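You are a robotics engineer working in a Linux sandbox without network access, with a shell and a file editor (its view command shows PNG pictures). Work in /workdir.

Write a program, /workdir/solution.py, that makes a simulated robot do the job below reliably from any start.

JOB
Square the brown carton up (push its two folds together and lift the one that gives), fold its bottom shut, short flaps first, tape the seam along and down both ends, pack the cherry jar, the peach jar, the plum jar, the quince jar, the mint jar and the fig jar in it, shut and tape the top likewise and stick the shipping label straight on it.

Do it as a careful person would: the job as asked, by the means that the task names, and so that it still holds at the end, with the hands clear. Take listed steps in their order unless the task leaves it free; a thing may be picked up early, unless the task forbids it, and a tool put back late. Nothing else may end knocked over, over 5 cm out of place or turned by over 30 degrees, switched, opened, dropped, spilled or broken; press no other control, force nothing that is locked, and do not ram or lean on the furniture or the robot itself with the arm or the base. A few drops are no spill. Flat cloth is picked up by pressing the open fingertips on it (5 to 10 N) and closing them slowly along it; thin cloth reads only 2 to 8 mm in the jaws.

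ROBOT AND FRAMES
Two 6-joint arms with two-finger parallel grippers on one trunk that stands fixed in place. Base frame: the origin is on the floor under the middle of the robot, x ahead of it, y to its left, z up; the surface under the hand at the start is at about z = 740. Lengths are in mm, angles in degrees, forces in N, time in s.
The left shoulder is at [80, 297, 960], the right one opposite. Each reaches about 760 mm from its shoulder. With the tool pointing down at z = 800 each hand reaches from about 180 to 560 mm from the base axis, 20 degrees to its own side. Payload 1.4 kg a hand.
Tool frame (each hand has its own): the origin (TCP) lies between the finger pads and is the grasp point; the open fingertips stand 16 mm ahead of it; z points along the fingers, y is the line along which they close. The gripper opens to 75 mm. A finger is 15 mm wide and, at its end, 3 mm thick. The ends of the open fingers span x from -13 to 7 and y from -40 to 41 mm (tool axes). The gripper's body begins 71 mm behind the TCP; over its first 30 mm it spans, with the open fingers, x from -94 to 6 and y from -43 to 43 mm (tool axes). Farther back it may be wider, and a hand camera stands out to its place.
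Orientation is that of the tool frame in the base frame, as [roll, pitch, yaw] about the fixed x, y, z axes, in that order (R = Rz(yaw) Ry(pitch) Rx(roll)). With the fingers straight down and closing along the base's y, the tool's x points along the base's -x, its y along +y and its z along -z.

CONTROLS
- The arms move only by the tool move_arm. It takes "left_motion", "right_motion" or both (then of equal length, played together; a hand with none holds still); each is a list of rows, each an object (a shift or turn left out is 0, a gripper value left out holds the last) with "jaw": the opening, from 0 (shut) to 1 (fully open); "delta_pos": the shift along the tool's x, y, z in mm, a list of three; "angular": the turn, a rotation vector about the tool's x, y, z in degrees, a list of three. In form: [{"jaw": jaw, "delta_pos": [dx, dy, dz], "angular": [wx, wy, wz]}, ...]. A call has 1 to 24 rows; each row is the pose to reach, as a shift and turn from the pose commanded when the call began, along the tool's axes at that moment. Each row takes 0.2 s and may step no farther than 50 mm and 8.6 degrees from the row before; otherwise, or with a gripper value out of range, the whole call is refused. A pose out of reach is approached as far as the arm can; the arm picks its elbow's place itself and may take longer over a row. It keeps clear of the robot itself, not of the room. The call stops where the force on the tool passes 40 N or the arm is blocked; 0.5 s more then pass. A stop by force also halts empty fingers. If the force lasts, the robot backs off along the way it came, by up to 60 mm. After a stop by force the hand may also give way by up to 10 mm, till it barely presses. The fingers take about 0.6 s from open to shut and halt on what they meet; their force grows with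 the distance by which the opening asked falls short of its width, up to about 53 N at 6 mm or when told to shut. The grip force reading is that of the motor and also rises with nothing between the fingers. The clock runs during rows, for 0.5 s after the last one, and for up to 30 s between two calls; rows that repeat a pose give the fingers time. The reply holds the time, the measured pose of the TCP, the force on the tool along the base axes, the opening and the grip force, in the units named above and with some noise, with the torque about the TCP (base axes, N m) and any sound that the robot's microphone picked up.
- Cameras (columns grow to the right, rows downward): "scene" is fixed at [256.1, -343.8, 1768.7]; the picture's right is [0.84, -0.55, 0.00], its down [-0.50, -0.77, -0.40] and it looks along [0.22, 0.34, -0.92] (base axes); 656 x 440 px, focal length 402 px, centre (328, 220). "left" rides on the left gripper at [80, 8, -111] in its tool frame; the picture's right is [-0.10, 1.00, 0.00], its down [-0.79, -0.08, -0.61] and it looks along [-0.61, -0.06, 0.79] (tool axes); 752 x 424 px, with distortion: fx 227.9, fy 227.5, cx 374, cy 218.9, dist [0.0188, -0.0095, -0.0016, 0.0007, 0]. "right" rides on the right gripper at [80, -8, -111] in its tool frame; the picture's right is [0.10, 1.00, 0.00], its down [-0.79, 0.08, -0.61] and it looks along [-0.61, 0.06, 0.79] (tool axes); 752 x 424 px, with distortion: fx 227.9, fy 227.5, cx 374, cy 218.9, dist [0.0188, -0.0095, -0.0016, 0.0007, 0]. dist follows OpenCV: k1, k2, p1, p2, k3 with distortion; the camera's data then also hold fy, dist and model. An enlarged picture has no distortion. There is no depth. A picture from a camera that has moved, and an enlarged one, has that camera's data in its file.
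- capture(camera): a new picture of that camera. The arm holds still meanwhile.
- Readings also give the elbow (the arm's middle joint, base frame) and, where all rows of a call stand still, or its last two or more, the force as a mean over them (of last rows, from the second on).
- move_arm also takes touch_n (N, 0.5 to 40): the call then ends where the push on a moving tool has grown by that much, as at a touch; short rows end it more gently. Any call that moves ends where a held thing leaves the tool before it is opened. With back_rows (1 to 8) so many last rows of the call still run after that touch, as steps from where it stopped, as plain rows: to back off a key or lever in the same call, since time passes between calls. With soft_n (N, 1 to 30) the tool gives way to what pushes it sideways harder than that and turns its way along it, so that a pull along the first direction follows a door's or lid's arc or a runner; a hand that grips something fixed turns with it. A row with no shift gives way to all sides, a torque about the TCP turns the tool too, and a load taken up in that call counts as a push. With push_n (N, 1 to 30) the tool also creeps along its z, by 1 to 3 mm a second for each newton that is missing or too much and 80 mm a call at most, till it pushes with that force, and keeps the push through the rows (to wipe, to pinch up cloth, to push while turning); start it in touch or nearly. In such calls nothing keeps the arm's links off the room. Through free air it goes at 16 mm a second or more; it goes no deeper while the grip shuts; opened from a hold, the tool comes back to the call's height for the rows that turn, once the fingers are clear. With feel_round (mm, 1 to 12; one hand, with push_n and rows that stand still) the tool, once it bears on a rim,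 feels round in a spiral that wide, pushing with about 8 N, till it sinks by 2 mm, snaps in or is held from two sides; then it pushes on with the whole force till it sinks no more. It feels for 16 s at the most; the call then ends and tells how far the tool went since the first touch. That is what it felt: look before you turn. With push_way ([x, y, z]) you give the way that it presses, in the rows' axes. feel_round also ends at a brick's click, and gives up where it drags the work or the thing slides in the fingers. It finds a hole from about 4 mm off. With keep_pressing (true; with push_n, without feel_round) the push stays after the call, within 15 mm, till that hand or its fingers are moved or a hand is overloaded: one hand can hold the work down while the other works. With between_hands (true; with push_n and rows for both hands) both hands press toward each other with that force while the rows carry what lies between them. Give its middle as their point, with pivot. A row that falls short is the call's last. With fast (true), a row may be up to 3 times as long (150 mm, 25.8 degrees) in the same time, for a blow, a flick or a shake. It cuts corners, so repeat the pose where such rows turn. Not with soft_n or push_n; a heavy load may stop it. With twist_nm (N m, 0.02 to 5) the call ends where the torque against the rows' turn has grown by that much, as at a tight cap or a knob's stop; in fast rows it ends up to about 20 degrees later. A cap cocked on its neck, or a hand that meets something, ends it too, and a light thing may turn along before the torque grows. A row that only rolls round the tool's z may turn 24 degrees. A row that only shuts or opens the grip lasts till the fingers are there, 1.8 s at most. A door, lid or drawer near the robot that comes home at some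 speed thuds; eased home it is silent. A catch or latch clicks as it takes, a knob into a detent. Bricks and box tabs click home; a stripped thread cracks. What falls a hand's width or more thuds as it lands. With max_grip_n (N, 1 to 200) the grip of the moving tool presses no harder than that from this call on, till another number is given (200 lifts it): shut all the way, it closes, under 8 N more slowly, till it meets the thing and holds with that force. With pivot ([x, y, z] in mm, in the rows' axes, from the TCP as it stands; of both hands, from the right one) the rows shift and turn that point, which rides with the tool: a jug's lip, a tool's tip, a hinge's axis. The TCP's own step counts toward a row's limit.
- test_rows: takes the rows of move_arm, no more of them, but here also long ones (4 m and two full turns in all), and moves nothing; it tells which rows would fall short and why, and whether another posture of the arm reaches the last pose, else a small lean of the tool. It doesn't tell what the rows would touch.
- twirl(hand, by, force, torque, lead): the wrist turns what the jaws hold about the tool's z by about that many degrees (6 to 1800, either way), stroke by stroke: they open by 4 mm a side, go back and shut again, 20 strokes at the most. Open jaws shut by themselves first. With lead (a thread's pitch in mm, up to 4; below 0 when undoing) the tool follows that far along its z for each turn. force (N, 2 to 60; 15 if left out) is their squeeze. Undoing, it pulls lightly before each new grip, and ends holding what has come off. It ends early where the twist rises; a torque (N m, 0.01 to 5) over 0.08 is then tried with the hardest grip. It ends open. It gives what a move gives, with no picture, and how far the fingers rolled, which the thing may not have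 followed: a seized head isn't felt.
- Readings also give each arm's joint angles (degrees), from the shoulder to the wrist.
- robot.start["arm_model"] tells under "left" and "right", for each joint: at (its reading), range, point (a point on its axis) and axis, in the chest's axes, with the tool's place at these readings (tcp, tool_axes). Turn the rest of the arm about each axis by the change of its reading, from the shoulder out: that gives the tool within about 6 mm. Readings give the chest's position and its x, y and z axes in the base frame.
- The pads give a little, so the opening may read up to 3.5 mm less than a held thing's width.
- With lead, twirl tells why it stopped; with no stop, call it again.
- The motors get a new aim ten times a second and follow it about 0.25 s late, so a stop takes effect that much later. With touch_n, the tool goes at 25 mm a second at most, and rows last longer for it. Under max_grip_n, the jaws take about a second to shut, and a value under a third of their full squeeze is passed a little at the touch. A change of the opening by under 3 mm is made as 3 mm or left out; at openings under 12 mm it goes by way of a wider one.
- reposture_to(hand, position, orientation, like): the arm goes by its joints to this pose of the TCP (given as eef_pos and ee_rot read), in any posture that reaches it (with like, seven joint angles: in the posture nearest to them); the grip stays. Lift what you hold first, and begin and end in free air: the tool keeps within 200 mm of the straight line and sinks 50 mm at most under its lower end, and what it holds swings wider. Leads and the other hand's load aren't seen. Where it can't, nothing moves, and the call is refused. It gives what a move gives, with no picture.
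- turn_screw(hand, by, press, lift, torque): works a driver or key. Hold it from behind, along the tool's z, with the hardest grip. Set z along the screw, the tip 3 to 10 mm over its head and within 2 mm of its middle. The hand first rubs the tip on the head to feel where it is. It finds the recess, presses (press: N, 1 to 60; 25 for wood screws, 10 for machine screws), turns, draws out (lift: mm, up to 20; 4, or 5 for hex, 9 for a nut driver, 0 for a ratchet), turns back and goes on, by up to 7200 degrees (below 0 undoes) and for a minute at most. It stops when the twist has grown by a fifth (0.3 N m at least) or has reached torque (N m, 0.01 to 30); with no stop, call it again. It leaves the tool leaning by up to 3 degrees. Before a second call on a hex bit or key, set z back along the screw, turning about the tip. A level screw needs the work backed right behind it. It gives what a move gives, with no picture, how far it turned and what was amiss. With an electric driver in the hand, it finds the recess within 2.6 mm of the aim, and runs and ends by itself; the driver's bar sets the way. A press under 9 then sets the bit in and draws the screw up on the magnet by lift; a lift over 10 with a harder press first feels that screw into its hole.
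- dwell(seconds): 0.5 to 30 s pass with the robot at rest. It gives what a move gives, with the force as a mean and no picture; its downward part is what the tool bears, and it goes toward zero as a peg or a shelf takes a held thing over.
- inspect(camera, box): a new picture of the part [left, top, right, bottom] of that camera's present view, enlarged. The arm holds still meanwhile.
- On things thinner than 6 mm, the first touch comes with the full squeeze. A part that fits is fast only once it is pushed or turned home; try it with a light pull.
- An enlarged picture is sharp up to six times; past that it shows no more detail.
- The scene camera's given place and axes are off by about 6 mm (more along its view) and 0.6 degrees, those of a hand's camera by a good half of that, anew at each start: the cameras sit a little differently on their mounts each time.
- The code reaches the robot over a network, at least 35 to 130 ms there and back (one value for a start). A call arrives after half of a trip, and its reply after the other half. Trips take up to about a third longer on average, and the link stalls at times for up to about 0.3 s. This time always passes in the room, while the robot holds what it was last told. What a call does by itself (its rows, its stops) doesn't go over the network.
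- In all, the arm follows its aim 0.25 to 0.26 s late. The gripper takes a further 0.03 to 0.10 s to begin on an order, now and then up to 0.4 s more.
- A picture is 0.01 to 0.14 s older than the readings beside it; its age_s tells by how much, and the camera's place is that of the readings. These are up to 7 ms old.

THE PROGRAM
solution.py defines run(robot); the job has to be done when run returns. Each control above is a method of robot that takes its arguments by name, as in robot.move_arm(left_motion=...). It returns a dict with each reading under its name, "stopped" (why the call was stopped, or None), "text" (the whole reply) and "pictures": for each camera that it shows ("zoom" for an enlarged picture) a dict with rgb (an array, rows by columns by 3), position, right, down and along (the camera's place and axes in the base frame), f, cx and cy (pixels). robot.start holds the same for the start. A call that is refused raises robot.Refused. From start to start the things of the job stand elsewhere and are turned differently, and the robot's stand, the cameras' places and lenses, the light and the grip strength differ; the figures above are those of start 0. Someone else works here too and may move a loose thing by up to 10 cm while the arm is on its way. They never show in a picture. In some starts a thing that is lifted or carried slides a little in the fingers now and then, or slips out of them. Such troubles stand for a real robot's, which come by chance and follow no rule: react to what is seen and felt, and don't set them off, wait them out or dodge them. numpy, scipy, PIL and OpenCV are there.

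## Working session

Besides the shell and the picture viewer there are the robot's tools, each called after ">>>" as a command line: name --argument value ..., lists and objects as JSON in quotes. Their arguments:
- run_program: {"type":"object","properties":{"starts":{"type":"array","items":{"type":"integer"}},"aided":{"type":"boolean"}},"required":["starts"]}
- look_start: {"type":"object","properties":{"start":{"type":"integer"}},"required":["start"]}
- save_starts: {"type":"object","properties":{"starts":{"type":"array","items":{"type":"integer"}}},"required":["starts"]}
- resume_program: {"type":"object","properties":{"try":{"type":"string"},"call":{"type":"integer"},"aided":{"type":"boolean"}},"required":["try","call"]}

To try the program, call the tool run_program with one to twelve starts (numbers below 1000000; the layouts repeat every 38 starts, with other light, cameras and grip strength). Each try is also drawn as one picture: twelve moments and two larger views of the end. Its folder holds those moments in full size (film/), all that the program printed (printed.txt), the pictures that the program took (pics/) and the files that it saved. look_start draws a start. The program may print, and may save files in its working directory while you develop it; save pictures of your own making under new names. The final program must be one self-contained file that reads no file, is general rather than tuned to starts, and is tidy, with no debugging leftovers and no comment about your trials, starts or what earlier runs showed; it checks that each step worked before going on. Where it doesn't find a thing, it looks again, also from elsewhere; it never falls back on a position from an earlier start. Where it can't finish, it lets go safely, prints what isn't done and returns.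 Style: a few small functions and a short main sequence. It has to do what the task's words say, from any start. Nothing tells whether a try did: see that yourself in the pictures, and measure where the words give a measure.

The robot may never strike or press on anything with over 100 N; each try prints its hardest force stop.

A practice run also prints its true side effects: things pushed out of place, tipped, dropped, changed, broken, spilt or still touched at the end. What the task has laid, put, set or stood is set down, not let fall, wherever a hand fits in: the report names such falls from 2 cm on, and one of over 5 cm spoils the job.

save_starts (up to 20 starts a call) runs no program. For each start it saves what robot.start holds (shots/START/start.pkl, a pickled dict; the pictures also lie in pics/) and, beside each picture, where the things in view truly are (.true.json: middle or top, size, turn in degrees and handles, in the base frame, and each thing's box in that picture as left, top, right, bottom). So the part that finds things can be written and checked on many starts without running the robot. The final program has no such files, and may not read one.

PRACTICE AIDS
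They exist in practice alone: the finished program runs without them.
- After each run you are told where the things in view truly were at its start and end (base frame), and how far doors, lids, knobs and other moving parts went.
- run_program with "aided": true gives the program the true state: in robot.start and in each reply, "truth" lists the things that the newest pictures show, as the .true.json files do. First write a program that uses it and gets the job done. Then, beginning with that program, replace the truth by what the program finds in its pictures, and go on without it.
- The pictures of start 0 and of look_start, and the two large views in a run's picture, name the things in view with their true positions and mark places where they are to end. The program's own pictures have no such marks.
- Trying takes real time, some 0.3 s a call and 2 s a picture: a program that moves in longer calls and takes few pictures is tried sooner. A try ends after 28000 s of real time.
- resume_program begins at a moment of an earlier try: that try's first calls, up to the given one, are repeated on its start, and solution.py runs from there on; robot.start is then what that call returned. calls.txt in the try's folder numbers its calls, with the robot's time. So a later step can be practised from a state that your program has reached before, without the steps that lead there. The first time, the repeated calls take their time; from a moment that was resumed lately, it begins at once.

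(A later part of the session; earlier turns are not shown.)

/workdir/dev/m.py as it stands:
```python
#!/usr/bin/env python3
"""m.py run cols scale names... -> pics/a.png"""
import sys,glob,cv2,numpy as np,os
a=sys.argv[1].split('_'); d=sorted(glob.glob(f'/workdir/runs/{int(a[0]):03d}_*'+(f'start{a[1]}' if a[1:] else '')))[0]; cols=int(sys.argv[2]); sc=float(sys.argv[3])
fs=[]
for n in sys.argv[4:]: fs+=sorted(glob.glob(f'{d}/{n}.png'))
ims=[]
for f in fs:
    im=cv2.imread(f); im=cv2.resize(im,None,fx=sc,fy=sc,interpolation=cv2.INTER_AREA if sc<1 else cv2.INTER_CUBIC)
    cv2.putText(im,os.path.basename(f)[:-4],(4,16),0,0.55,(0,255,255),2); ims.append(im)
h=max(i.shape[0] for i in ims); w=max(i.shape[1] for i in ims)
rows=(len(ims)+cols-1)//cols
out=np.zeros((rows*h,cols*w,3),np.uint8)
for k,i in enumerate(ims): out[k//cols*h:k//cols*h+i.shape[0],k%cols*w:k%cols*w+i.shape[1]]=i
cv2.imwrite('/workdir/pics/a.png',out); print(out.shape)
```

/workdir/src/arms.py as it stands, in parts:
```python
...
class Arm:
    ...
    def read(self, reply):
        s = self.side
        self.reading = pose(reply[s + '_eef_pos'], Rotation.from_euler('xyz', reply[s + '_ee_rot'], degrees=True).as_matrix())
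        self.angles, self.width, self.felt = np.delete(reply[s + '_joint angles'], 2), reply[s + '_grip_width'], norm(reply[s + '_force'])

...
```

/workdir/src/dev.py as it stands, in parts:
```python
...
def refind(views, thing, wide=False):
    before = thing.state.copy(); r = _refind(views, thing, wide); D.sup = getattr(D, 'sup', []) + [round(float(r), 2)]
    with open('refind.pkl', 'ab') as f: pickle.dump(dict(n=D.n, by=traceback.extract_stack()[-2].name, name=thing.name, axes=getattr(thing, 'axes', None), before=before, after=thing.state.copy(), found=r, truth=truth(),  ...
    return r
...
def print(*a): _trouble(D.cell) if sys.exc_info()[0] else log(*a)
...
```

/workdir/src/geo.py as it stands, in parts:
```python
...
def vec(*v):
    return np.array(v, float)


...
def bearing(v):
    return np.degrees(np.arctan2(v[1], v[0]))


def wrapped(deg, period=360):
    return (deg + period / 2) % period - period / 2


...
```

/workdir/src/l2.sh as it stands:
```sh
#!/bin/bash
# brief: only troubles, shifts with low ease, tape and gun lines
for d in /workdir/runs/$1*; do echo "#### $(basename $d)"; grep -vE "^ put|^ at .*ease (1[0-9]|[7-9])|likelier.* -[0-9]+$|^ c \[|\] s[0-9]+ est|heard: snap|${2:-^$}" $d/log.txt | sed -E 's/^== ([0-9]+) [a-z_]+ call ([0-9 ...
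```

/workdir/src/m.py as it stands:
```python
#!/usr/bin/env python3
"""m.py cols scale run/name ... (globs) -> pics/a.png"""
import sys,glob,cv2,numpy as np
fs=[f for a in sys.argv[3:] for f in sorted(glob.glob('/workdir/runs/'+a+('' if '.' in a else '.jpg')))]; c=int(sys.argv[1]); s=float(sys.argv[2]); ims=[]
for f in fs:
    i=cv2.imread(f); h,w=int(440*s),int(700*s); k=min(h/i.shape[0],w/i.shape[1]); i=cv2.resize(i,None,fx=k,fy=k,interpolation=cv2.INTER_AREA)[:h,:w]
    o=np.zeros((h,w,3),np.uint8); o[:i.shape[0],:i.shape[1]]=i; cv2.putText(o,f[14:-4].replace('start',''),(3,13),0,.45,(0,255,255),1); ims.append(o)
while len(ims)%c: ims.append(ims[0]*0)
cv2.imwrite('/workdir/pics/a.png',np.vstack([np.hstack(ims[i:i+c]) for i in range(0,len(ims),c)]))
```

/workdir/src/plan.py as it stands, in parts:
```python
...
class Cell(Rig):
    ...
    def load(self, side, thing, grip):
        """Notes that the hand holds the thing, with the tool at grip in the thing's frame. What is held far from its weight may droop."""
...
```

```bash
cd /workdir/src; ./l2.sh 122 "^ tape |gun in hand|^ shift.*ease (1[0-9]|[6-9])|^ fold|^ touch|^ at |^ truth|^ \[[0-9]+\] \||rip, snap, rip|snap, rip|label skew" 170 | sed -E 's/=[0-9]+@[0-9]+ //g' | grep -v '^$' | head -90; grep -h "^ tape" ../runs/122*/log.txt | cut -c1-110
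```

```text
#### 122_start61
#### 122_start62
 [57] STOP stopped in row 5 (left hand): the held thing left the tool; the commanded pose is now []
TROUBLE 1 stopped in row 5 (left hand): the held thing left check:340 < travel:1012 < put:1237 < store_jar:1294 < move_jar:1304 < clear_jars:1310
 [60] tr1 est [453 9 -3 178 0 0 0 0] sup [] bw:178 lw:2
 shift hug lr [373 20 -4] to [425 20 -2] ease 20
#### 122_start63
#### 122_start64
 [464] STOP stopped in row 5 (left hand): the held thing left the tool; the commanded pose is now []
TROUBLE 1 stopped in row 5 (left hand): the held thing left check:340 < travel:1012 < pack_jar:2026 < pack_jars:2042
 [467] tr1 est [394 77 -26 94 0 0 0 0] sup [0.87, 0.81, 0.86] true [383 76 787] az -25 up 1.00 lw:88
 [502] STOP ["left hand: row 5 (row 5: the arm would meet the robot's body; short by 9.0 mm and 0.0 degrees)"]
 [504] STOP ["left hand: row 1 (row 1: the arm would meet the robot's body; short by 23.0 mm and 1.0 degrees)"]
TROUBLE 2 a pose was not reached check:340 < take:1212 < pack_jar:2024 < pack_jars:2042
 [507] tr2 est [395 77 -26 94 0 0 0 0] sup [0.9, 0.87, 0.85] true [384 76 787] az -25 up 1.00 lw:88
 [525] STOP ["left hand: row 5 (row 5: the arm would meet the robot's body; short by 12.0 mm and 0.0 degrees)"]
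 [527] STOP ["left hand: row 1 (row 1: the arm would meet the robot's body; short by 26.0 mm and 1.0 degrees)"]
TROUBLE 3 a pose was not reached check:340 < take:1212 < pack_jar:2024 < pack_jars:2042
#### 122_start65
#### 122_start66
 [529] STOP ["left hand: row 1 (row 1: the arm can't take that pose from this posture; short by 0.0 mm a
#### 122_start67
#### 122_start68
#### 122_start69
TROUBLE 1 the flap is not in the fingers check_flap_held:1674 < open_tube:1690 < square_up:1734
 [184] tr1 est [509 -40 19 178 0 0 0 0] sup [0.96, 0.98, 0.96] bw:178 lw:2 rw:2
 [629] STOP stopped in row 14 (left hand): the arm was blocked; the commanded pose is now the mea []
TROUBLE 2 a pose was not reached check:340 < travel:1012 < carry:1436 < bring:1532 < face_longs:1835 < fold_top_longs:1879
 [632] tr2 est [418 -18 -74 92 52 88 0 88] sup [0.91, 0.95, 0.9] true [407 -12 787] az -74 up 1.00 btf:51 ltf:86 lw:88 rtf:89 rw:88
 [638] STOP stopped in row 14 (left hand): the arm was blocked; the commanded pose is now the mea []
#### 122_start70
 shift hug lr [375 22 -4] to [425 20 -2] ease 20
#### 122_start71
TROUBLE 1 the jar is not in the fingers take:1213 < pack_jar:2024 < pack_jars:2042
 [478] tr1 est [430 135 -16 93 0 0 0 0] sup [0.87, 0.85, 0.87] true [424 140 788] az -13 up 1.00 lw:87
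#### 122_start72
 shift hug lr [445 -26 -86] to [440 -100 -50] ease -1
 [647] STOP stopped in row 2 (right hand): the force on the tool passed its limit at 44 N (the re []
TROUBLE 1 stopped in row 2 (right hand): the force on the to check:340 < m:2356 < fold:1791 < fold:2358 < fold_top_longs:1880
 [650] tr1 est [470 -102 -43 92 52 88 0 88] sup [0.71, 0.81, 0.91] true [472 -104 787] az -43 up 1.00 btf:4 bw:91 ftf:2 ltf:64 lw:89 rtf:65
 [666] STOP stopped in row 2 (right hand): the force on the tool passed its limit at 47 N (the re []
TROUBLE 2 stopped in row 2 (right hand): the force on the to check:340 < m:2356 < fold:1791 < fold:2358 < fold_top_longs:1880
 [669] tr2 est [473 -107 -43 91 52 88 0 88] sup [0.91, 0.72, 0.9] true [472 -104 787] az -43 up 1.00 btf:3 bw:91 ftf:2 ltf:64 lw:89 rtf:62
 [685] STOP stopped in row 2 (right hand): the force on the tool passed its limit at 41 N (the re []
TROUBLE 3 stopped in row 2 (right hand): the force on the to check:340 < m:2356 < fold:1791 < fold:2358 < fold_top_longs:1880
TROUBLE 4 stopped in row 2 (right hand): the force on the to check:340 < m:2356 < fold:1791 < fold:2358 < fold_top_longs:1880
TROUBLE 5 stopped in row 2 (right hand): the force on the to check:340 < m:2356 < fold:1791 < fold:2358 < fold_top_longs:1880
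FAILED AssertionError() 
 tape [122 -1 35]P6r1 [-90 -1 59]P6r4 [-127 7 -0]P9r1
 tape [122 1 34]P6r1 [-94 -2 59]P8r4 [-129 10 -1]P8r2
 tape [123 -0 35]P6r2 [-87 -2 60]P7r4 [-127 7 -4]P7r1
 tape [122 1 33]P6r2 [-90 -3 58]P6r4 [-128 8 -2]P7r2
 tape [124 -1 33]P7r1 [-87 -1 61]P8r4 [-126 5 -2]P8r1
 tape [124 1 34]P6r1 [-87 -2 60]P7r4 [-126 7 -0]P8r2
 tape [123 -2 31]P6r1 [-88 -0 59]P6r4 [-123 3 -2]P7r1
 tape [125 -1 34]P6r2 [-92 -1 59]P7r4 [-127 9 -0]P8r2
 tape [122 -0 31]P6r1 [-92 1 59]P6r4 [-127 10 -2]P6r1
 tape [121 1 32]P6r1 [-92 1 60]P4r4 [-129 11 -4]P6r2
 tape [120 2 40]P6r1 [-95 -2 58]P7r4 [-121 2 -1]P6r1
 tape [121 3 36]P6r2 [-93 -2 59]P6r4 [-127 9 -2]P5r2
 tape [124 0 33]P7r1 [-89 -2 59]P7r4 [-123 3 -2]P9r1
 tape [123 2 34]P6r1 [-85 -5 59]P6r4 [-126 6 -2]P7r2
 tape [125 -1 32]P7r1 [-94 -3 57]P7r4 [-123 2 -2]P9r1
 tape [123 1 33]P7r2 [-96 -5 57]P7r4 [-125 5 -2]P7r2
 tape [125 -1 35]P7r1 [-92 1 60]P8r4 [-122 3 -3]P6r1
 tape [129 1 31]P8r3 [-101 1 59]P5r4 [-124 -3 -3]P13r2
 tape [123 0 36]P6r1 [-83 -1 61]P7r4 [-124 6 -1]P6r1
 tape [124 2 33]P7r1 [-83 -4 59]P6r4 [-127 8 -3]P7r2
 tape [122 -0 33]P6r2 [-88 -3 59]P7r4 [-120 1 -2]P7r1
 tape [126 0 33]P7r1 [-88 -6 57]P7r4 [-126 5 -2]P7r2
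 tape [123 -1 33]P6r1 [-85 -4 59]P7r4 [-122 5 -1]P6r1
```

```bash
cd /workdir/runs/122_start72; awk '/^== 9/{p=1} p' log.txt | cut -c1-260; cat stops.txt | cut -c1-330 | grep -E "^\[|^\{|force" | head -30
```

```text
== 9 fold_top_shorts call 545 t 1076
 shift carry l [431 132 -16] to [415 -20 -75] ease 13
 at [407 -22 -72] ease 8
 fold short 108 n 11 lag6/6 f6,6 lag5/3 f2,6
 likelier (1, 3) 0 -186
 fold first_long 41 n 4 lag5/5 f8,13
 fold first_long 90 n 5 lag1/0 f1,12
 likelier (0,) 0 -59
 [610] s9 est [445 -26 -86 92 52 88 0 88] sup [0.87, 0.98, 0.85] true [446 -26 787] az -85 up 1.00 btf:11 bw:92 ftf:-0 ltf:68 lw:88 rtf:84 rw:88
== 10 fold_top_longs call 610 t 1223
 shift hug lr [445 -26 -86] to [440 -100 -50] ease -1
 shift carry l [438 -95 -51] to [470 -100 -45] ease 7
 at [470 -102 -43] ease 7
 at [470 -102 -43] ease 16
 [647] STOP stopped in row 2 (right hand): the force on the tool passed its limit at 44 N (the re []
 fold long 90 n 2 lag7/7 f5,11
TROUBLE 1 stopped in row 2 (right hand): the force on the to check:340 < m:2356 < fold:1791 < fold:2358 < fold_top_longs:1880
 [649] | l [492 -5 892] off [-0 -0 -0] P[-0 -0 -0] w0.0 | r [427 -80 869] off [-0 -0 -0] P[1 0 -2] w0.0
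 [650] tr1 est [470 -102 -43 92 52 88 0 88] sup [0.71, 0.81, 0.91] true [472 -104 787] az -43 up 1.00 btf:4 bw:91 ftf:2 lbf:90 ltf:64 lw:89 rtf:65
 at [473 -107 -43] ease 7
 at [473 -107 -43] ease 16
 [666] STOP stopped in row 2 (right hand): the force on the tool passed its limit at 47 N (the re []
 fold long 90 n 2 lag7/7 f4,9
TROUBLE 2 stopped in row 2 (right hand): the force on the to check:340 < m:2356 < fold:1791 < fold:2358 < fold_top_longs:1880
 [668] | l [496 -9 891] off [-0 -0 -0] P[0 0 0] w0.0 | r [430 -83 869] off [-0 -0 -0] P[-0 0 -0] w0.0
 [669] tr2 est [473 -107 -43 91 52 88 0 88] sup [0.91, 0.72, 0.9] true [472 -104 787] az -43 up 1.00 btf:3 bw:91 ftf:2 lbf:90 ltf:64 lw:89 rtf:62
 at [472 -107 -43] ease 7
 at [472 -107 -43] ease 16
 [685] STOP stopped in row 2 (right hand): the force on the tool passed its limit at 41 N (the re []
 fold long 90 n 2 lag8/8 f4,7
TROUBLE 3 stopped in row 2 (right hand): the force on the to check:340 < m:2356 < fold:1791 < fold:2358 < fold_top_longs:1880
 [687] | l [497 -9 891] off [-0 -0 -0] P[-0 -0 0] w0.0 | r [430 -82 870] off [-0 -0 -0] P[1 0 -1] w0.0
 [688] tr3 est [472 -107 -43 91 52 88 0 88] sup [0.9, 0.75, 0.87] true [472 -104 787] az -43 up 1.00 btf:3 bw:91 ftf:2 lbf:90 ltf:64 lw:89 rtf:62
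 at [473 -107 -43] ease 7
 at [473 -107 -43] ease 17
 [704] STOP stopped in row 2 (right hand): the force on the tool passed its limit at 43 N (the re []
 fold long 90 n 2 lag8/8 f4,7
TROUBLE 4 stopped in row 2 (right hand): the force on the to check:340 < m:2356 < fold:1791 < fold:2358 < fold_top_longs:1880
 [706] | l [496 -8 890] off [-0 -0 -0] P[0 -0 -0] w0.0 | r [430 -81 870] off [-0 -0 -0] P[1 0 -1] w0.0
 [707] tr4 est [473 -107 -43 91 52 88 0 88] sup [0.87, 0.76, 0.87] true [472 -103 787] az -43 up 1.00 btf:4 bw:91 ftf:2 lbf:90 ltf:64 lw:89 rtf:62
 at [472 -106 -43] ease 7
 at [472 -106 -43] ease 17
 [723] STOP stopped in row 2 (right hand): the force on the tool passed its limit at 42 N (the re []
 fold long 90 n 2 lag8/8 f4,7
TROUBLE 5 stopped in row 2 (right hand): the force on the to check:340 < m:2356 < fold:1791 < fold:2358 < fold_top_longs:1880
 [725] | l [495 -8 891] off [-0 -0 -0] P[0 0 0] w0.0 | r [430 -81 869] off [-0 -0 -0] P[0 0 -0] w0.0
 [726] tr5 est [472 -106 -43 91 52 88 0 88] sup [0.87, 0.75, 0.88] true [472 -103 787] az -43 up 1.00 btf:4 bw:91 ftf:2 lbf:90 ltf:64 lw:89 rtf:62
FAILED AssertionError() 
 [726] | l [495 -8 891] off [-0 -0 -0] P[0 0 0] w0.0 | r [430 -81 869] off [-0 -0 -0] P[0 0 -0] w0.0
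 [727] fail est [472 -106 -43 91 52 88 0 88] sup [0.87, 0.75, 0.88] true [472 -103 787] az -43 up 1.00 btf:4 bw:91 ftf:2 lbf:90 ltf:64 lw:89 rtf:62
[647] time_s: 1330.0
left_force: [2.1, -0.7, 0.2]
left_grip_force: 40.7
right_force: [-7.4, -4.6, 16.0]
right_grip_force: 27.7
stopped in row 2 (right hand): the force on the tool passed its limit at 44 N (the readings are from after the stop); the commanded pose is now the measured one
{'left': (array([ 0.1, -0. , -0.3, -0.3, -0.3,  0.9]), array([25.2, 46.1, 64.7, 43.1, 58.5,  3.1])), 'right': (array([ 0. ,  1.1, -0.3,  4. , -0.7, -0.4]), array([ 35.7,  11.9, 129.5,  -0.4, 115. ,  82.6]))}
[666] time_s: 1363.4
left_force: [2.3, -0.9, -0.3]
left_grip_force: 40.4
right_force: [-6.4, -4.2, 13.7]
right_grip_force: 27.5
stopped in row 2 (right hand): the force on the tool passed its limit at 47 N (the readings are from after the stop); the commanded pose is now the measured one
{'left': (array([ 0.2, -0.2, -0.3, -0.1, -0.6,  0.7]), array([25.4, 47.4, 62.7, 43.5, 58.9,  3.7])), 'right': (array([ 0. ,  0.7, -0.1,  4. , -0.3, -0.3]), array([ 34.8,  12.1, 129.5,  -1.1, 114.3,  81.8]))}
[685] time_s: 1397.2
left_force: [2.5, -1.1, -0.2]
left_grip_force: 40.7
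right_force: [-7.0, -5.3, 15.0]
right_grip_force: 26.8
stopped in row 2 (right hand): the force on the tool passed its limit at 41 N (the readings are from after the stop); the commanded pose is now the measured one
{'left': (array([ 0.2, -0.6,  0.5, -0.7, -0.6,  0.8]), array([25.5, 47.7, 62. , 44. , 59. ,  3.6])), 'right': (array([-0.1,  0.7, -0.2,  4.7, -0.6, -0.6]), array([ 34.9,  12. , 129.8,  -1.7, 114.6,  82.1]))}
[704] time_s: 1431.5
left_force: [1.5, -0.4, 0.1]
left_grip_force: 40.8
right_force: [-5.5, -3.6, 13.1]
right_grip_force: 27.5
stopped in row 2 (right hand): the force on the tool passed its limit at 43 N (the readings are from after the stop); the commanded pose is now the measured one
{'left': (array([ 0.2, -0.4, -0. , -0.2, -0.7,  0.7]), array([25.5, 47.3, 62.9, 43.3, 59.1,  3.9])), 'right': (array([-0.1,  0.8, -0.5,  5. , -0.1, -0.5]), array([ 34.8,  11.9, 130.1,  -2.2, 114. ,  81.8]))}
[723] time_s: 1465.3
left_force: [2.5, -0.5, 0.7]
```

```bash
cd /workdir/src; cat fold.py; grep -h -A1 "first_long" ../runs/122_start7[12]/folds.txt | cut -c1-300; grep -hE "fold first_long|likelier \(0,\)| s9 est" ../runs/122*/log.txt ../runs/112*/log.txt| cut -c1-170 | paste - - - - | sed -E 's/fold first_long//g; s/sup \[[^]]*\]//; s/up 1.00//; s/(bw|lw|rw|lbf|fbf|bbf|rbf):[0-9]+//g; s/est.*true//' | tr -s ' \t' ' '
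```

```text
# ---------------------------------------------------------------- folding the flaps

def flap_point(k, bend, off, radius):
    """A point this far off the outer face of flap k when it is bent in."""
    s, c = sincos(bend)
    crease = 111.75 * OUT[k] + 42 * Z if k % 2 else 76.75 * OUT[k] + 46 * Z
    return crease + radius * (c * Z - s * OUT[k]) + (CARD / 2 + 1 + off) * (c * OUT[k] + s * Z)


def on_short(k, bend, off=0):
    R = rot(Y, OUT[k, 0] * np.interp(bend, (0, 90, 150), (38, 35, 20))) @ frame(-Z, OUT[k])
    return held(flap_point(k, bend, off, 52), R, (np.interp(bend, (0, 60, 130), (-10, -2, 7)), 0, 16))


def on_long(k, bend, off=0, along=-50):
    return held(flap_point(k, bend, off, 57) + along * X, rot(X, -OUT[k, 1] * np.interp(bend, (0, 90), (28, 32))) @ rot(Y, -31) @ DOWN)


def on_first_long(k, bend, off=0):
    return on_long(k, bend, off, -70)


def across_shorts(height, reach=55):
    """The fingers' sloping edge lying level over the gap between the short flaps."""
    s, c = sincos(40)
    return held((-reach, 20, height), frame(-s * X - c * Z, Z), (-10, 0, 16))


SHORTS, LONGS = {LEFT: 3, RIGHT: 1}, {LEFT: 2, RIGHT: 0}
SHORT_NEEDS = [(side, T) for side, k in SHORTS.items() for T in (raised(on_short(k, 0, 18), 30), on_short(k, 0, 18), on_short(k, 60), on_short(k, 135))]
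LONG_NEEDS = [(side, on_long(k, bend, off)) for side, k in LONGS.items() for bend, off in ((0, 18), (90, 0))]
FIRST_LONG_NEEDS = [(RIGHT, across_shorts(40)), (RIGHT, across_shorts(130, 30)), (LEFT, on_first_long(0, 0, 18)), (LEFT, on_first_long(0, 90))]


def face_flaps(cell, F, finger, flaps):
    """Brings each hand's fingertips to its flap (flaps: side to k) as that stands."""
    bends = cell.room.carton.state[4:8]
    for side, k in flaps.items():
        cell.travel(side, raised(F @ finger(k, bends[k], 18), 30), jaw=0)
    confirm(cell)
    cell.move({side: [F @ finger(k, bends[k], off) for off in (15, 0)] for side, k in flaps.items()}, step=10)


def fold(cell, F, finger, flaps, last, first=-90):
    """Folds the flaps in from where they stand, or from the first bend, to the last. Fingertips that trail push harder, and are waited for."""
    arms, ks, state = [cell.arm[side] for side in flaps], np.array(list(flaps.values())), cell.room.carton.state[4:8]
    forces, bend, waits, trailing = np.array([max(norm(arm.push), 3) for arm in arms]), max(state[ks].min(), first), 0, False
    while (bend < last or trailing) and waits < 4:
        bend = min(bend + 10.3 * (not trailing), last)
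        s, c = sincos(bend)
        ways = -(c * OUT[ks] + s * Z) @ F[:3, :3].T
        cell.move({side: F @ finger(k, bend) for side, k in flaps.items()}, step=7, push=dict(zip(flaps, forces[:, None] * ways)))
        lags = np.array([arm.behind() @ way for arm, way in zip(arms, ways)])
        forces, trailing = np.clip(forces + 0.4 * lags, 0, min(7 + bend / 8, 18)), lags.max() > 8 + 2 * waits
        waits += trailing
        state[ks] = np.maximum(state[ks], 0.6 * (bend - 8.5))
    if waits > 3:
        state[ks] = 0
        raise Trouble('a flap jams')


def leave_flaps(cell, F, finger, flaps, bend):
    """Gives the creases time to set, then lets the flaps spring back from this bend."""
    cell.call('dwell', seconds=10)
    rest = 0.64 * (bend - 8.5)
    cell.move({side: [F @ finger(k, b) for b in np.linspace(bend, rest, 4)[1:]] + [F @ finger(k, min(rest - 8, 65), 25)] for side, k in flaps.items()},
              step=12, push=dict.fromkeys(flaps, 0 * Z))
    cell.move({side: raised(cell.goal(side), 50) for side in flaps})
    cell.room.carton.state[4:8][list(flaps.values())] = rest


def check_flaps(cell, flaps, unfolded=0, allowed=-15):
    """Makes sure that these flaps have not sprung back to where they stood; the more so if the carton has slid away. Returns the views."""
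    carton, before = cell.room.carton, cell.room.carton.state[:2].copy()
    views = see_carton(cell)
    if likelier(views, carton, flaps, unfolded) + norm(carton.state[:2] - before) > allowed:
        carton.state[4:8][list(flaps)] = unfolded
        raise Trouble('the flaps do not stay down')
    return views


def fold_shorts(cell, F, bend):
    face_flaps(cell, F, on_short, SHORTS)
    fold(cell, F, on_short, SHORTS, bend)
    leave_flaps(cell, F, on_short, SHORTS, bend)


def fold_bottom_shorts(cell):
    """They are pressed far into the empty carton, so that they stay down by themselves."""
    fold_shorts(cell, bring(cell, SHORT_NEEDS), 149)
    check_flaps(cell, (1, 3))


def face_longs(cell):
    """Brings the carton, if that can be, to where it can also be taped, and the hands to its long flaps. Returns its level frame."""
    bring(cell, LONG_NEEDS + TAPE_NEEDS, TAPE_BODY, 4, -np.inf)
    F = bring(cell, LONG_NEEDS, enough=0)
    face_flaps(cell, F, on_long, LONGS)
    return F


def fold_bottom_longs(cell):
    """If they jam, the short flaps have risen into their way, and are pressed in again."""
    carton = cell.room.carton
    if carton.state[5] < 75 and carton.state[[4, 6]].max() < 30:
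        fold_bottom_shorts(cell)
    F = face_longs(cell)
    try:
        fold(cell, F, on_long, LONGS, 90)
    except Trouble:
        carton.state[[5, 7]] = 70
        raise
    leave_flaps(cell, F, on_long, LONGS, 90)
    check_flaps(cell, (0, 2))


def fold_top_shorts(cell):
    """They rise again over the jars, so the right hand holds them down until the first long flap is over them."""
    F, first = bring(cell, SHORT_NEEDS + FIRST_LONG_NEEDS + [(LEFT, raised(pinch(2, 38), height)) for height in (0, 70)]), {LEFT: 0}
    fold_shorts(cell, F, 108)
    check_flaps(cell, (1, 3))
    F = level(cell.room.carton)
    cell.travel(RIGHT, F @ across_shorts(135))
    cell.go(RIGHT, F @ across_shorts(72), step=12)
    cell.arm[RIGHT].spot = vec(-50, 0, -18)
    cell.go(RIGHT, F @ across_shorts(40), step=5, push=-9 * Z)
    face_flaps(cell, F, on_first_long, first)
    fold(cell, F, on_first_long, first, 41)
    cell.go(RIGHT, F @ across_shorts(70), F @ across_shorts(135, 30), push=0 * Z, step=12)
    cell.arm[RIGHT].unload()
    cell.rest(RIGHT)
    fold(cell, F, on_first_long, first, 90, 41)
    leave_flaps(cell, F, on_first_long, first, 90)
    cell.room.carton.state[[5, 7]] = 88
    check_flaps(cell, (0,))


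def fold_top_longs(cell):
    """The right hand presses the first one down, and so holds the carton, while the left one folds the second."""
    F = face_longs(cell)
    fold(cell, F, on_long, {RIGHT: 0}, 90)
    cell.go(RIGHT, push=-18 * Z)
    fold(cell, F, on_long, {LEFT: 2}, 90)
    leave_flaps(cell, F, on_long, LONGS, 90)
    check_flaps(cell, (0, 2))
on_first_long 41 [[[3, 6, 3, 1], [3, 4, 6, 8], [3, 9, 8, 6]]]
on_first_long 90 [[[1, -1, -2, -2, 4], [8, 8, 8, 7, 6], [9, 8, 8, 8, 14]]]
on_long 90 [[[0, 0, -1, 0], [3, 3, 3, 3], [6, 8, 7, 9]]]
--
on_first_long 41 [[[1, 5, 5, 5], [3, 4, 5, 8], [5, 10, 13, 13]]]
on_first_long 90 [[[1, -5, -9, -5, 0], [8, 8, 6, 3, 1], [13, 9, 13, 14, 12]]]
on_long 90 [[[5, 7], [3, 5], [5, 11]]]
 41 n 4 lag5/1 f7,8 90 n 5 lag3/3 f5,11 likelier (0,) 0 -187 [570] s9 [427 -13 787] az -75 btf:51 ftf:0 ltf:85 rtf:89 
 41 n 4 lag5/2 f9,10 90 n 5 lag6/6 f7,4 likelier (0,) 0 -238 [601] s9 [429 -15 787] az -74 btf:51 ftf:-1 ltf:86 rtf:88 
 41 n 4 lag5/2 f8,12 90 n 5 lag5/5 f8,15 likelier (0,) 0 -224 [577] s9 [435 -8 787] az -75 btf:51 ftf:-0 ltf:86 rtf:88 
 41 n 4 lag5/2 f8,9 90 n 5 lag4/4 f6,13 likelier (0,) 0 -225 [641] s9 [407 -16 787] az -74 btf:51 ftf:-0 ltf:85 rtf:89 
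 41 n 4 lag5/2 f8,12 90 n 5 lag6/6 f8,12 likelier (0,) 0 -244 [583] s9 [430 -14 787] az -75 btf:51 ftf:-1 ltf:86 rtf:88 
 41 n 4 lag6/3 f8,11 90 n 5 lag2/2 f9,15 likelier (0,) 0 -224 [584] s9 [423 -7 787] az -71 btf:51 ftf:-0 ltf:85 rtf:89 
 41 n 4 lag6/2 f8,12 90 n 5 lag6/6 f8,12 likelier (0,) 0 -249 [589] s9 [432 -12 787] az -75 btf:51 ftf:-1 ltf:86 rtf:88 
 41 n 4 lag5/3 f7,10 90 n 5 lag5/5 f7,9 likelier (0,) 0 -226 [577] s9 [418 -13 787] az -73 btf:51 ftf:-0 ltf:86 rtf:89 
 41 n 4 lag7/2 f9,11 90 n 5 lag5/5 f10,12 likelier (0,) 0 -258 [628] s9 [407 -12 787] az -74 btf:51 ftf:-0 ltf:86 rtf:89 
 41 n 4 lag5/2 f8,8 90 n 5 lag5/5 f7,14 likelier (0,) 0 -217 [595] s9 [436 -16 787] az -74 btf:51 ftf:-0 ltf:85 rtf:89 
 41 n 4 lag6/1 f8,6 90 n 5 lag4/4 f6,14 likelier (0,) 0 -232 [612] s9 [419 -18 787] az -72 btf:51 ftf:-1 ltf:85 rtf:89 
 41 n 4 lag5/5 f8,13 90 n 5 lag1/0 f1,12 likelier (0,) 0 -59 [610] s9 [446 -26 787] az -85 btf:11 ftf:-0 ltf:68 rtf:84 
 41 n 4 lag5/2 f7,7 90 n 5 lag2/2 f6,3 likelier (0,) 0 -228 [630] s9 [428 -14 787] az -73 btf:51 ftf:-0 ltf:86 rtf:88 
 41 n 4 lag5/2 f7,10 90 n 5 lag3/3 f7,14 likelier (0,) 0 -225 [576] s9 [425 -17 787] az -73 btf:51 ftf:-0 ltf:85 rtf:89 
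 41 n 4 lag5/2 f9,13 90 n 5 lag4/4 f8,18 likelier (0,) 0 -224 [548] s9 [426 -16 787] az -75 btf:51 ftf:-0 ltf:86 rtf:88 
 41 n 4 lag5/1 f8,9 90 n 5 lag4/4 f6,10 likelier (0,) 0 -242 [576] s9 [425 -15 787] az -73 btf:51 ftf:-0 ltf:86 rtf:88 
 41 n 4 lag5/2 f7,12 90 n 5 lag1/1 f7,13 likelier (0,) 0 -219 [612] s9 [405 -19 787] az -73 btf:51 ftf:-0 ltf:86 rtf:88 
 41 n 4 lag5/2 f7,10 90 n 5 lag3/3 f7,17 likelier (0,) 0 -215 [605] s9 [418 -18 787] az -73 btf:51 ftf:-0 ltf:85 rtf:89 
 41 n 4 lag6/1 f8,10 90 n 5 lag4/4 f6,13 likelier (0,) 0 -272 [574] s9 [420 -18 787] az -73 btf:51 ftf:-0 ltf:86 rtf:88 
 41 n 4 lag6/2 f8,9 90 n 5 lag7/7 f7,11 likelier (0,) 0 -221 [587] s9 [428 -4 787] az -75 btf:51 ftf:-0 ltf:85 rtf:89 
 41 n 4 lag5/2 f8,11 90 n 5 lag3/3 f8,18 likelier (0,) 0 -253 [558] s9 [419 -20 787] az -73 btf:51 ftf:-0 ltf:85 rtf:89 
 41 n 4 lag3/1 f6,9 90 n 5 lag1/0 f6,8 likelier (0,) 0 -191 [585] s9 [426 -10 787] az -71 btf:51 ftf:-0 ltf:85 rtf:89 
```

```bash
cd /workdir/src; ls ../runs/122_start72/pics/*.png | sed 's/.*\///; s/.png//' | awk -F_ '$1>560 && $1<652' | tr '\n' ' '; ./m.py 2 1.1 122_start72/s9 122_start72/tr1 122_start72/pics/608_left.png 122_start72/pics/609_right.png 122_start71/s9 122_start70/s9
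```

```text
561_right 563_left 569_left 570_right 578_left 579_right 581_left 586_left 587_right 596_left 597_right 598_zoom 600_left 601_right 612_left 613_right 617_left 618_right 636_left 637_right 643_left 644_right 
```

View /workdir/pics/a.png

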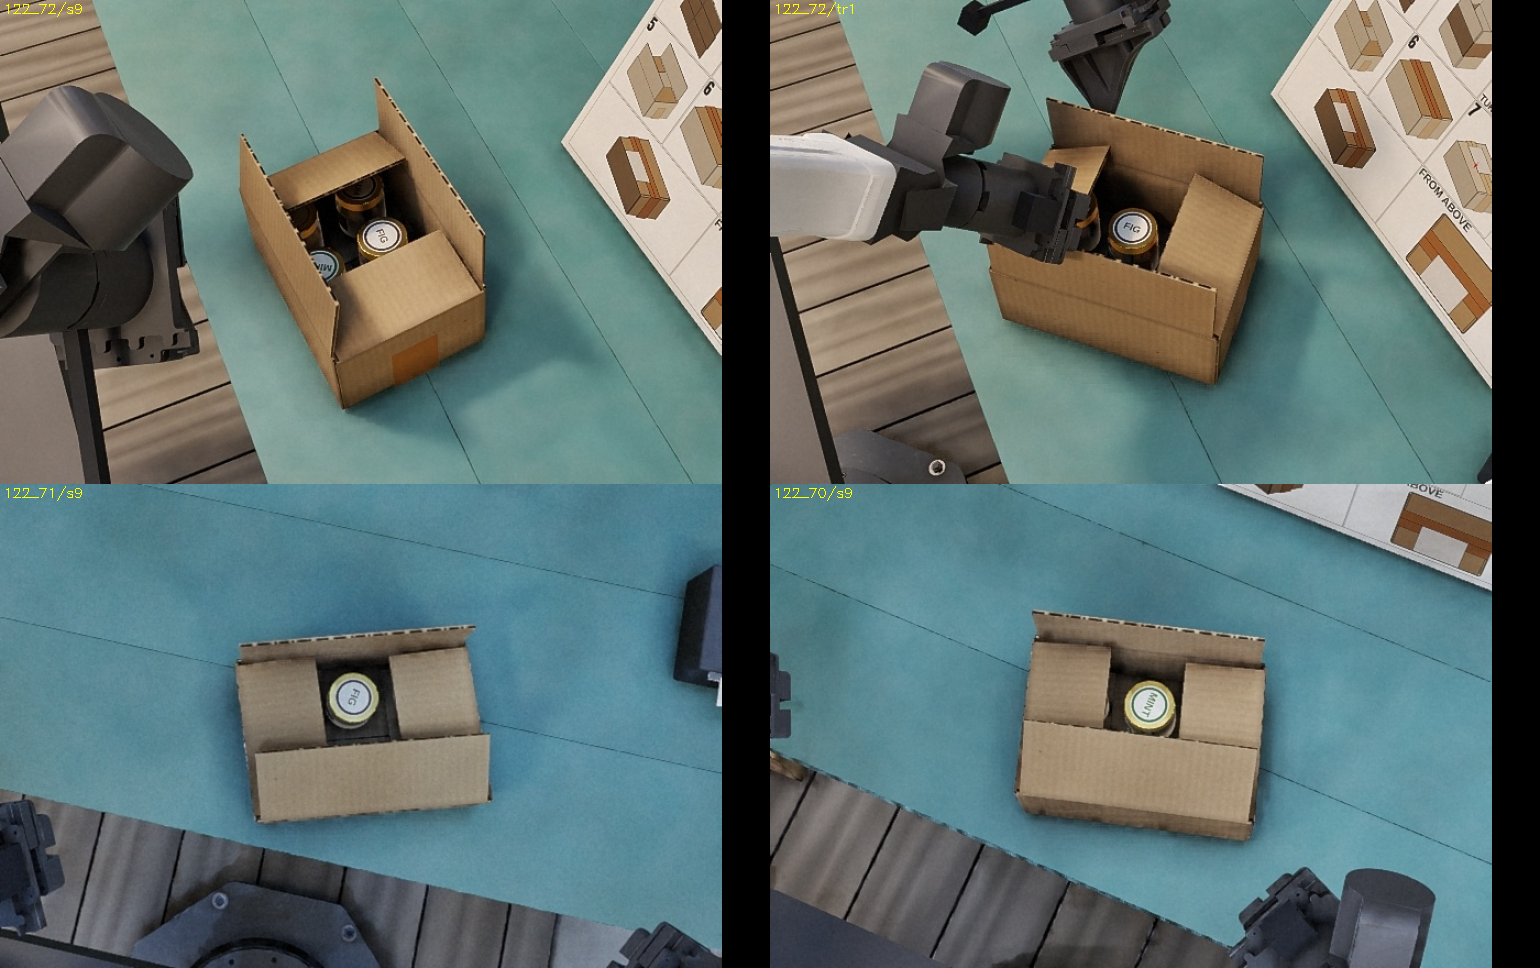

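```bash
cd /workdir/src; grep -n "def likelier" -A16 survey.py; grep -n "def find_form" -A22 survey.py; cat > /tmp/t4.py <<'E'
from o import *
import sys
def recs(run):
    f=open(f'/workdir/runs/{run}/refind.pkl','rb')
    while True:
        try: yield pickle.load(f)
        except EOFError: return
NOM = {'left wall': (111.5,0,0), 'right wall': (-111.5,0,0), 'front wall': (0,-76.5,0), 'back wall': (0,76.5,0)}
for _w in list(NOM):
    for _e, _s in (('top', 1), ('bottom', -1)): NOM[_w.split()[0] + f' {_e} flap'] = NOM[_w][:2] + (_s * (42 if _w[0] in 'lr' else 46),)
def truepose(t):
    if 'brown carton' in t: t['front wall'] = t['brown carton']
    ks = [k for k in NOM if k in t]
    if len(ks)<4: return None
    a = np.array([NOM[k] for k in ks], float); b = np.array([t[k]['pivot' if 'flap' in k else 'centre'] for k in ks])
    Rm = Rotation.align_vectors(b - b.mean(0), a - a.mean(0))[0].as_matrix(); p = b.mean(0) - Rm @ a.mean(0)
    return vec(*p[:2],wrapped(bearing(Rm[:, 1]) - 90 + 45, 180) - 45)
if __name__=='__main__':
  for run,a,b in (('122_start72',545,640),('122_start71',560,612)):
    for r in recs(run):
        if a<=r['n']<=b and r['name']=='carton':
            t=r['truth']; print(run,r['n'],r['by'],r['before'][:8].round(),'->',r['after'][:8].round(),round(r['found'],2),truepose(t),{''.join(w[0] for w in k.split()):round(v['now']) for k,v in t.items() if 'now' in v and 'top' in k})
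E
python3 -c "exec(open('/tmp/t4.py').read())"; ./m.py 2 1.1 122_start72/pics/58[67]*t.png 122_start72/pics/59[67]*t.png
```

```text
69:def likelier(views, carton, flaps, bend):
70-    """How much better the views bear out the carton with these flaps at this bend than with them as they are thought to be."""
71-    def score():
72-        found = [edges(view, Outline(view, carton, carton.state, 7), 2)[:2] for view in views]
73-        return sum(hits.sum() - 0.62 * seen.sum() for seen, hits in found)
74-
75-    before, thought = score(), carton.state.copy()
76-    carton.state[4:8][list(flaps)] = bend
77-    after, carton.state = score(), thought
78-    return after - before
79-
80-
81-def find_form(views, carton, wide):
82-    """Finds the carton in the likeliest of the forms that its last handling may have left it in. Returns whether it did."""
83-    fits = [(0.1, carton.axes, carton.state)]
84-    for carton.axes, state in [(carton.axes, carton.state), *carton.else_forms]:
85-        carton.state = state
81:def find_form(views, carton, wide):
82-    """Finds the carton in the likeliest of the forms that its last handling may have left it in. Returns whether it did."""
83-    fits = [(0.1, carton.axes, carton.state)]
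84-    for carton.axes, state in [(carton.axes, carton.state), *carton.else_forms]:
85-        carton.state = state
86-        fits.append((refind(views, carton, wide), carton.axes, np.r_[carton.state[:4], state[4:]]))
87-        if fits[-1][0] > 0.85:
88-            break
89-    support, carton.axes, carton.state = max(fits, key=lambda fit: fit[0])
90-    return support > 0.1
91-
92-
93-def see_carton(cell):
94-    """Takes the hands to rest and finds the carton anew from there, else from nearer. Returns the views."""
95-    carton = cell.room.carton
96-    cell.rest()
97-    views = [cell.view(side) for side in SIDES]
98-    for side in (*SIDES, None):
99-        if find_form(views, carton, side != LEFT):
100-            carton.else_forms = []
101-            return views
102-        if side:
103-            views.append(cell.look(side, carton.pose()[:3, 3], 400))
122_start72 548 confirm [431. 132. -16.  92.   0.   0.   0.   0.] -> [432. 133. -17.  91.  -0.  -0.  -1.  -1.] 0.84 [434.6 132.1 -15.5] {'btf': 0, 'ltf': -2, 'rtf': 1, 'ftf': 0}
122_start72 560 find_form [415. -20. -75.  92.   0.   0.   0.   0.] -> [407. -22. -72.  92.   4.   1.   1.   0.] 0.88 [413.5 -25.  -72.1] {'ltf': -1, 'btf': -1, 'rtf': 1, 'ftf': 0}
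122_start72 564 confirm [407. -22. -72.  92.   0.   0.   0.   0.] -> [415. -26. -73.  91.   1.  -5.   2.  -5.] 0.73 [413.4 -24.9 -72.2] {'rtf': 1, 'ltf': -1, 'btf': -1, 'ftf': 0}
122_start72 583 find_form [407. -22. -72.  92.   0.  64.   0.  64.] -> [410. -25. -72.  93.   1.  65.  -1.  64.] 0.87 [413.5 -25.  -72.1] {'btf': -1, 'rtf': 62, 'ltf': 64, 'ftf': 0}
122_start72 590 confirm [410. -25. -72.  93.   0.  64.   0.  64.] -> [416. -21. -73.  92.   0.  64.   3.  64.] 0.98 [414.  -24.4 -71.7] {'ltf': 98, 'ftf': 0, 'btf': -1}
122_start72 609 find_form [410. -25. -72.  93.  52.  88.   0.  88.] -> [445. -26. -86.  92.  56.  85.  -1.  87.] 0.85 [446.5 -25.5 -85.2] {'btf': 11, 'rtf': 84, 'ltf': 68, 'ftf': 0}
122_start72 614 confirm [445. -26. -86.  92.  52.  88.   0.  88.] -> [455. -28. -86.  91.  48.  85.  -2.  88.] 0.65 [446.5 -25.6 -85.4] {'rtf': 84, 'ltf': 68}
122_start72 623 find_form [ 440. -100.  -50.   92.   52.   88.    0.   88.] -> [438. -95. -51.  92.  51.  86.  -1.  87.] 0.81 [440.2 -94.8 -50.7] {'btf': 11, 'ltf': 68, 'rtf': 83, 'ftf': 0}
122_start72 626 confirm [438. -95. -51.  92.  52.  88.   0.  88.] -> [438. -93. -51.  92.  51.  86.   0.  88.] 0.71 [440.1 -94.4 -50.8] {'ftf': 0, 'ltf': 68, 'rtf': 83, 'btf': 11}
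122_start72 638 find_form [ 471. -103.  -45.   92.   52.   88.    0.   88.] -> [ 470. -102.  -43.   92.   50.   86.   -1.   86.] 0.81 [ 471.5 -104.   -42.9] {'btf': 10, 'ltf': 67, 'rtf': 83, 'ftf': 1}
122_start71 562 find_form [415. -20. -75.  93.   0.   0.   0.   0.] -> [412. -21. -72.  93.   4.  -0.   0.   3.] 0.87 [414.  -18.2 -70.6] {'ltf': 0, 'btf': -1, 'rtf': 0, 'ftf': -1}
122_start71 566 confirm [412. -21. -72.  93.   0.   0.   0.   0.] -> [416. -24. -73.  94.   1.  -2.  -1.  -5.] 0.77 [414.1 -17.8 -70.8] {'ltf': 0, 'rtf': 0, 'btf': -1, 'ftf': -1}
122_start71 585 find_form [412. -21. -72.  93.   0.  64.   0.  64.] -> [416. -23. -72.  93.   1.  64.  -2.  62.] 0.91 [414.  -18.2 -70.6] {'btf': -1, 'rtf': 63, 'ltf': 63, 'ftf': -1}
122_start71 592 confirm [416. -23. -72.  93.   0.  64.   0.  64.] -> [419. -21. -72.  94.   0.  64.  -1.  64.] 0.97 [414.7 -17.7 -70.1] {'ltf': 98, 'ftf': -1, 'btf': -1}
122_start71 611 find_form [416. -23. -72.  93.  52.  88.   0.  88.] -> [418. -21. -74.  93.  52.  90.  -1.  86.] 0.89 [418.8 -18.  -72. ] {'btf': 51, 'rtf': 89, 'ltf': 85, 'ftf': -1}
```

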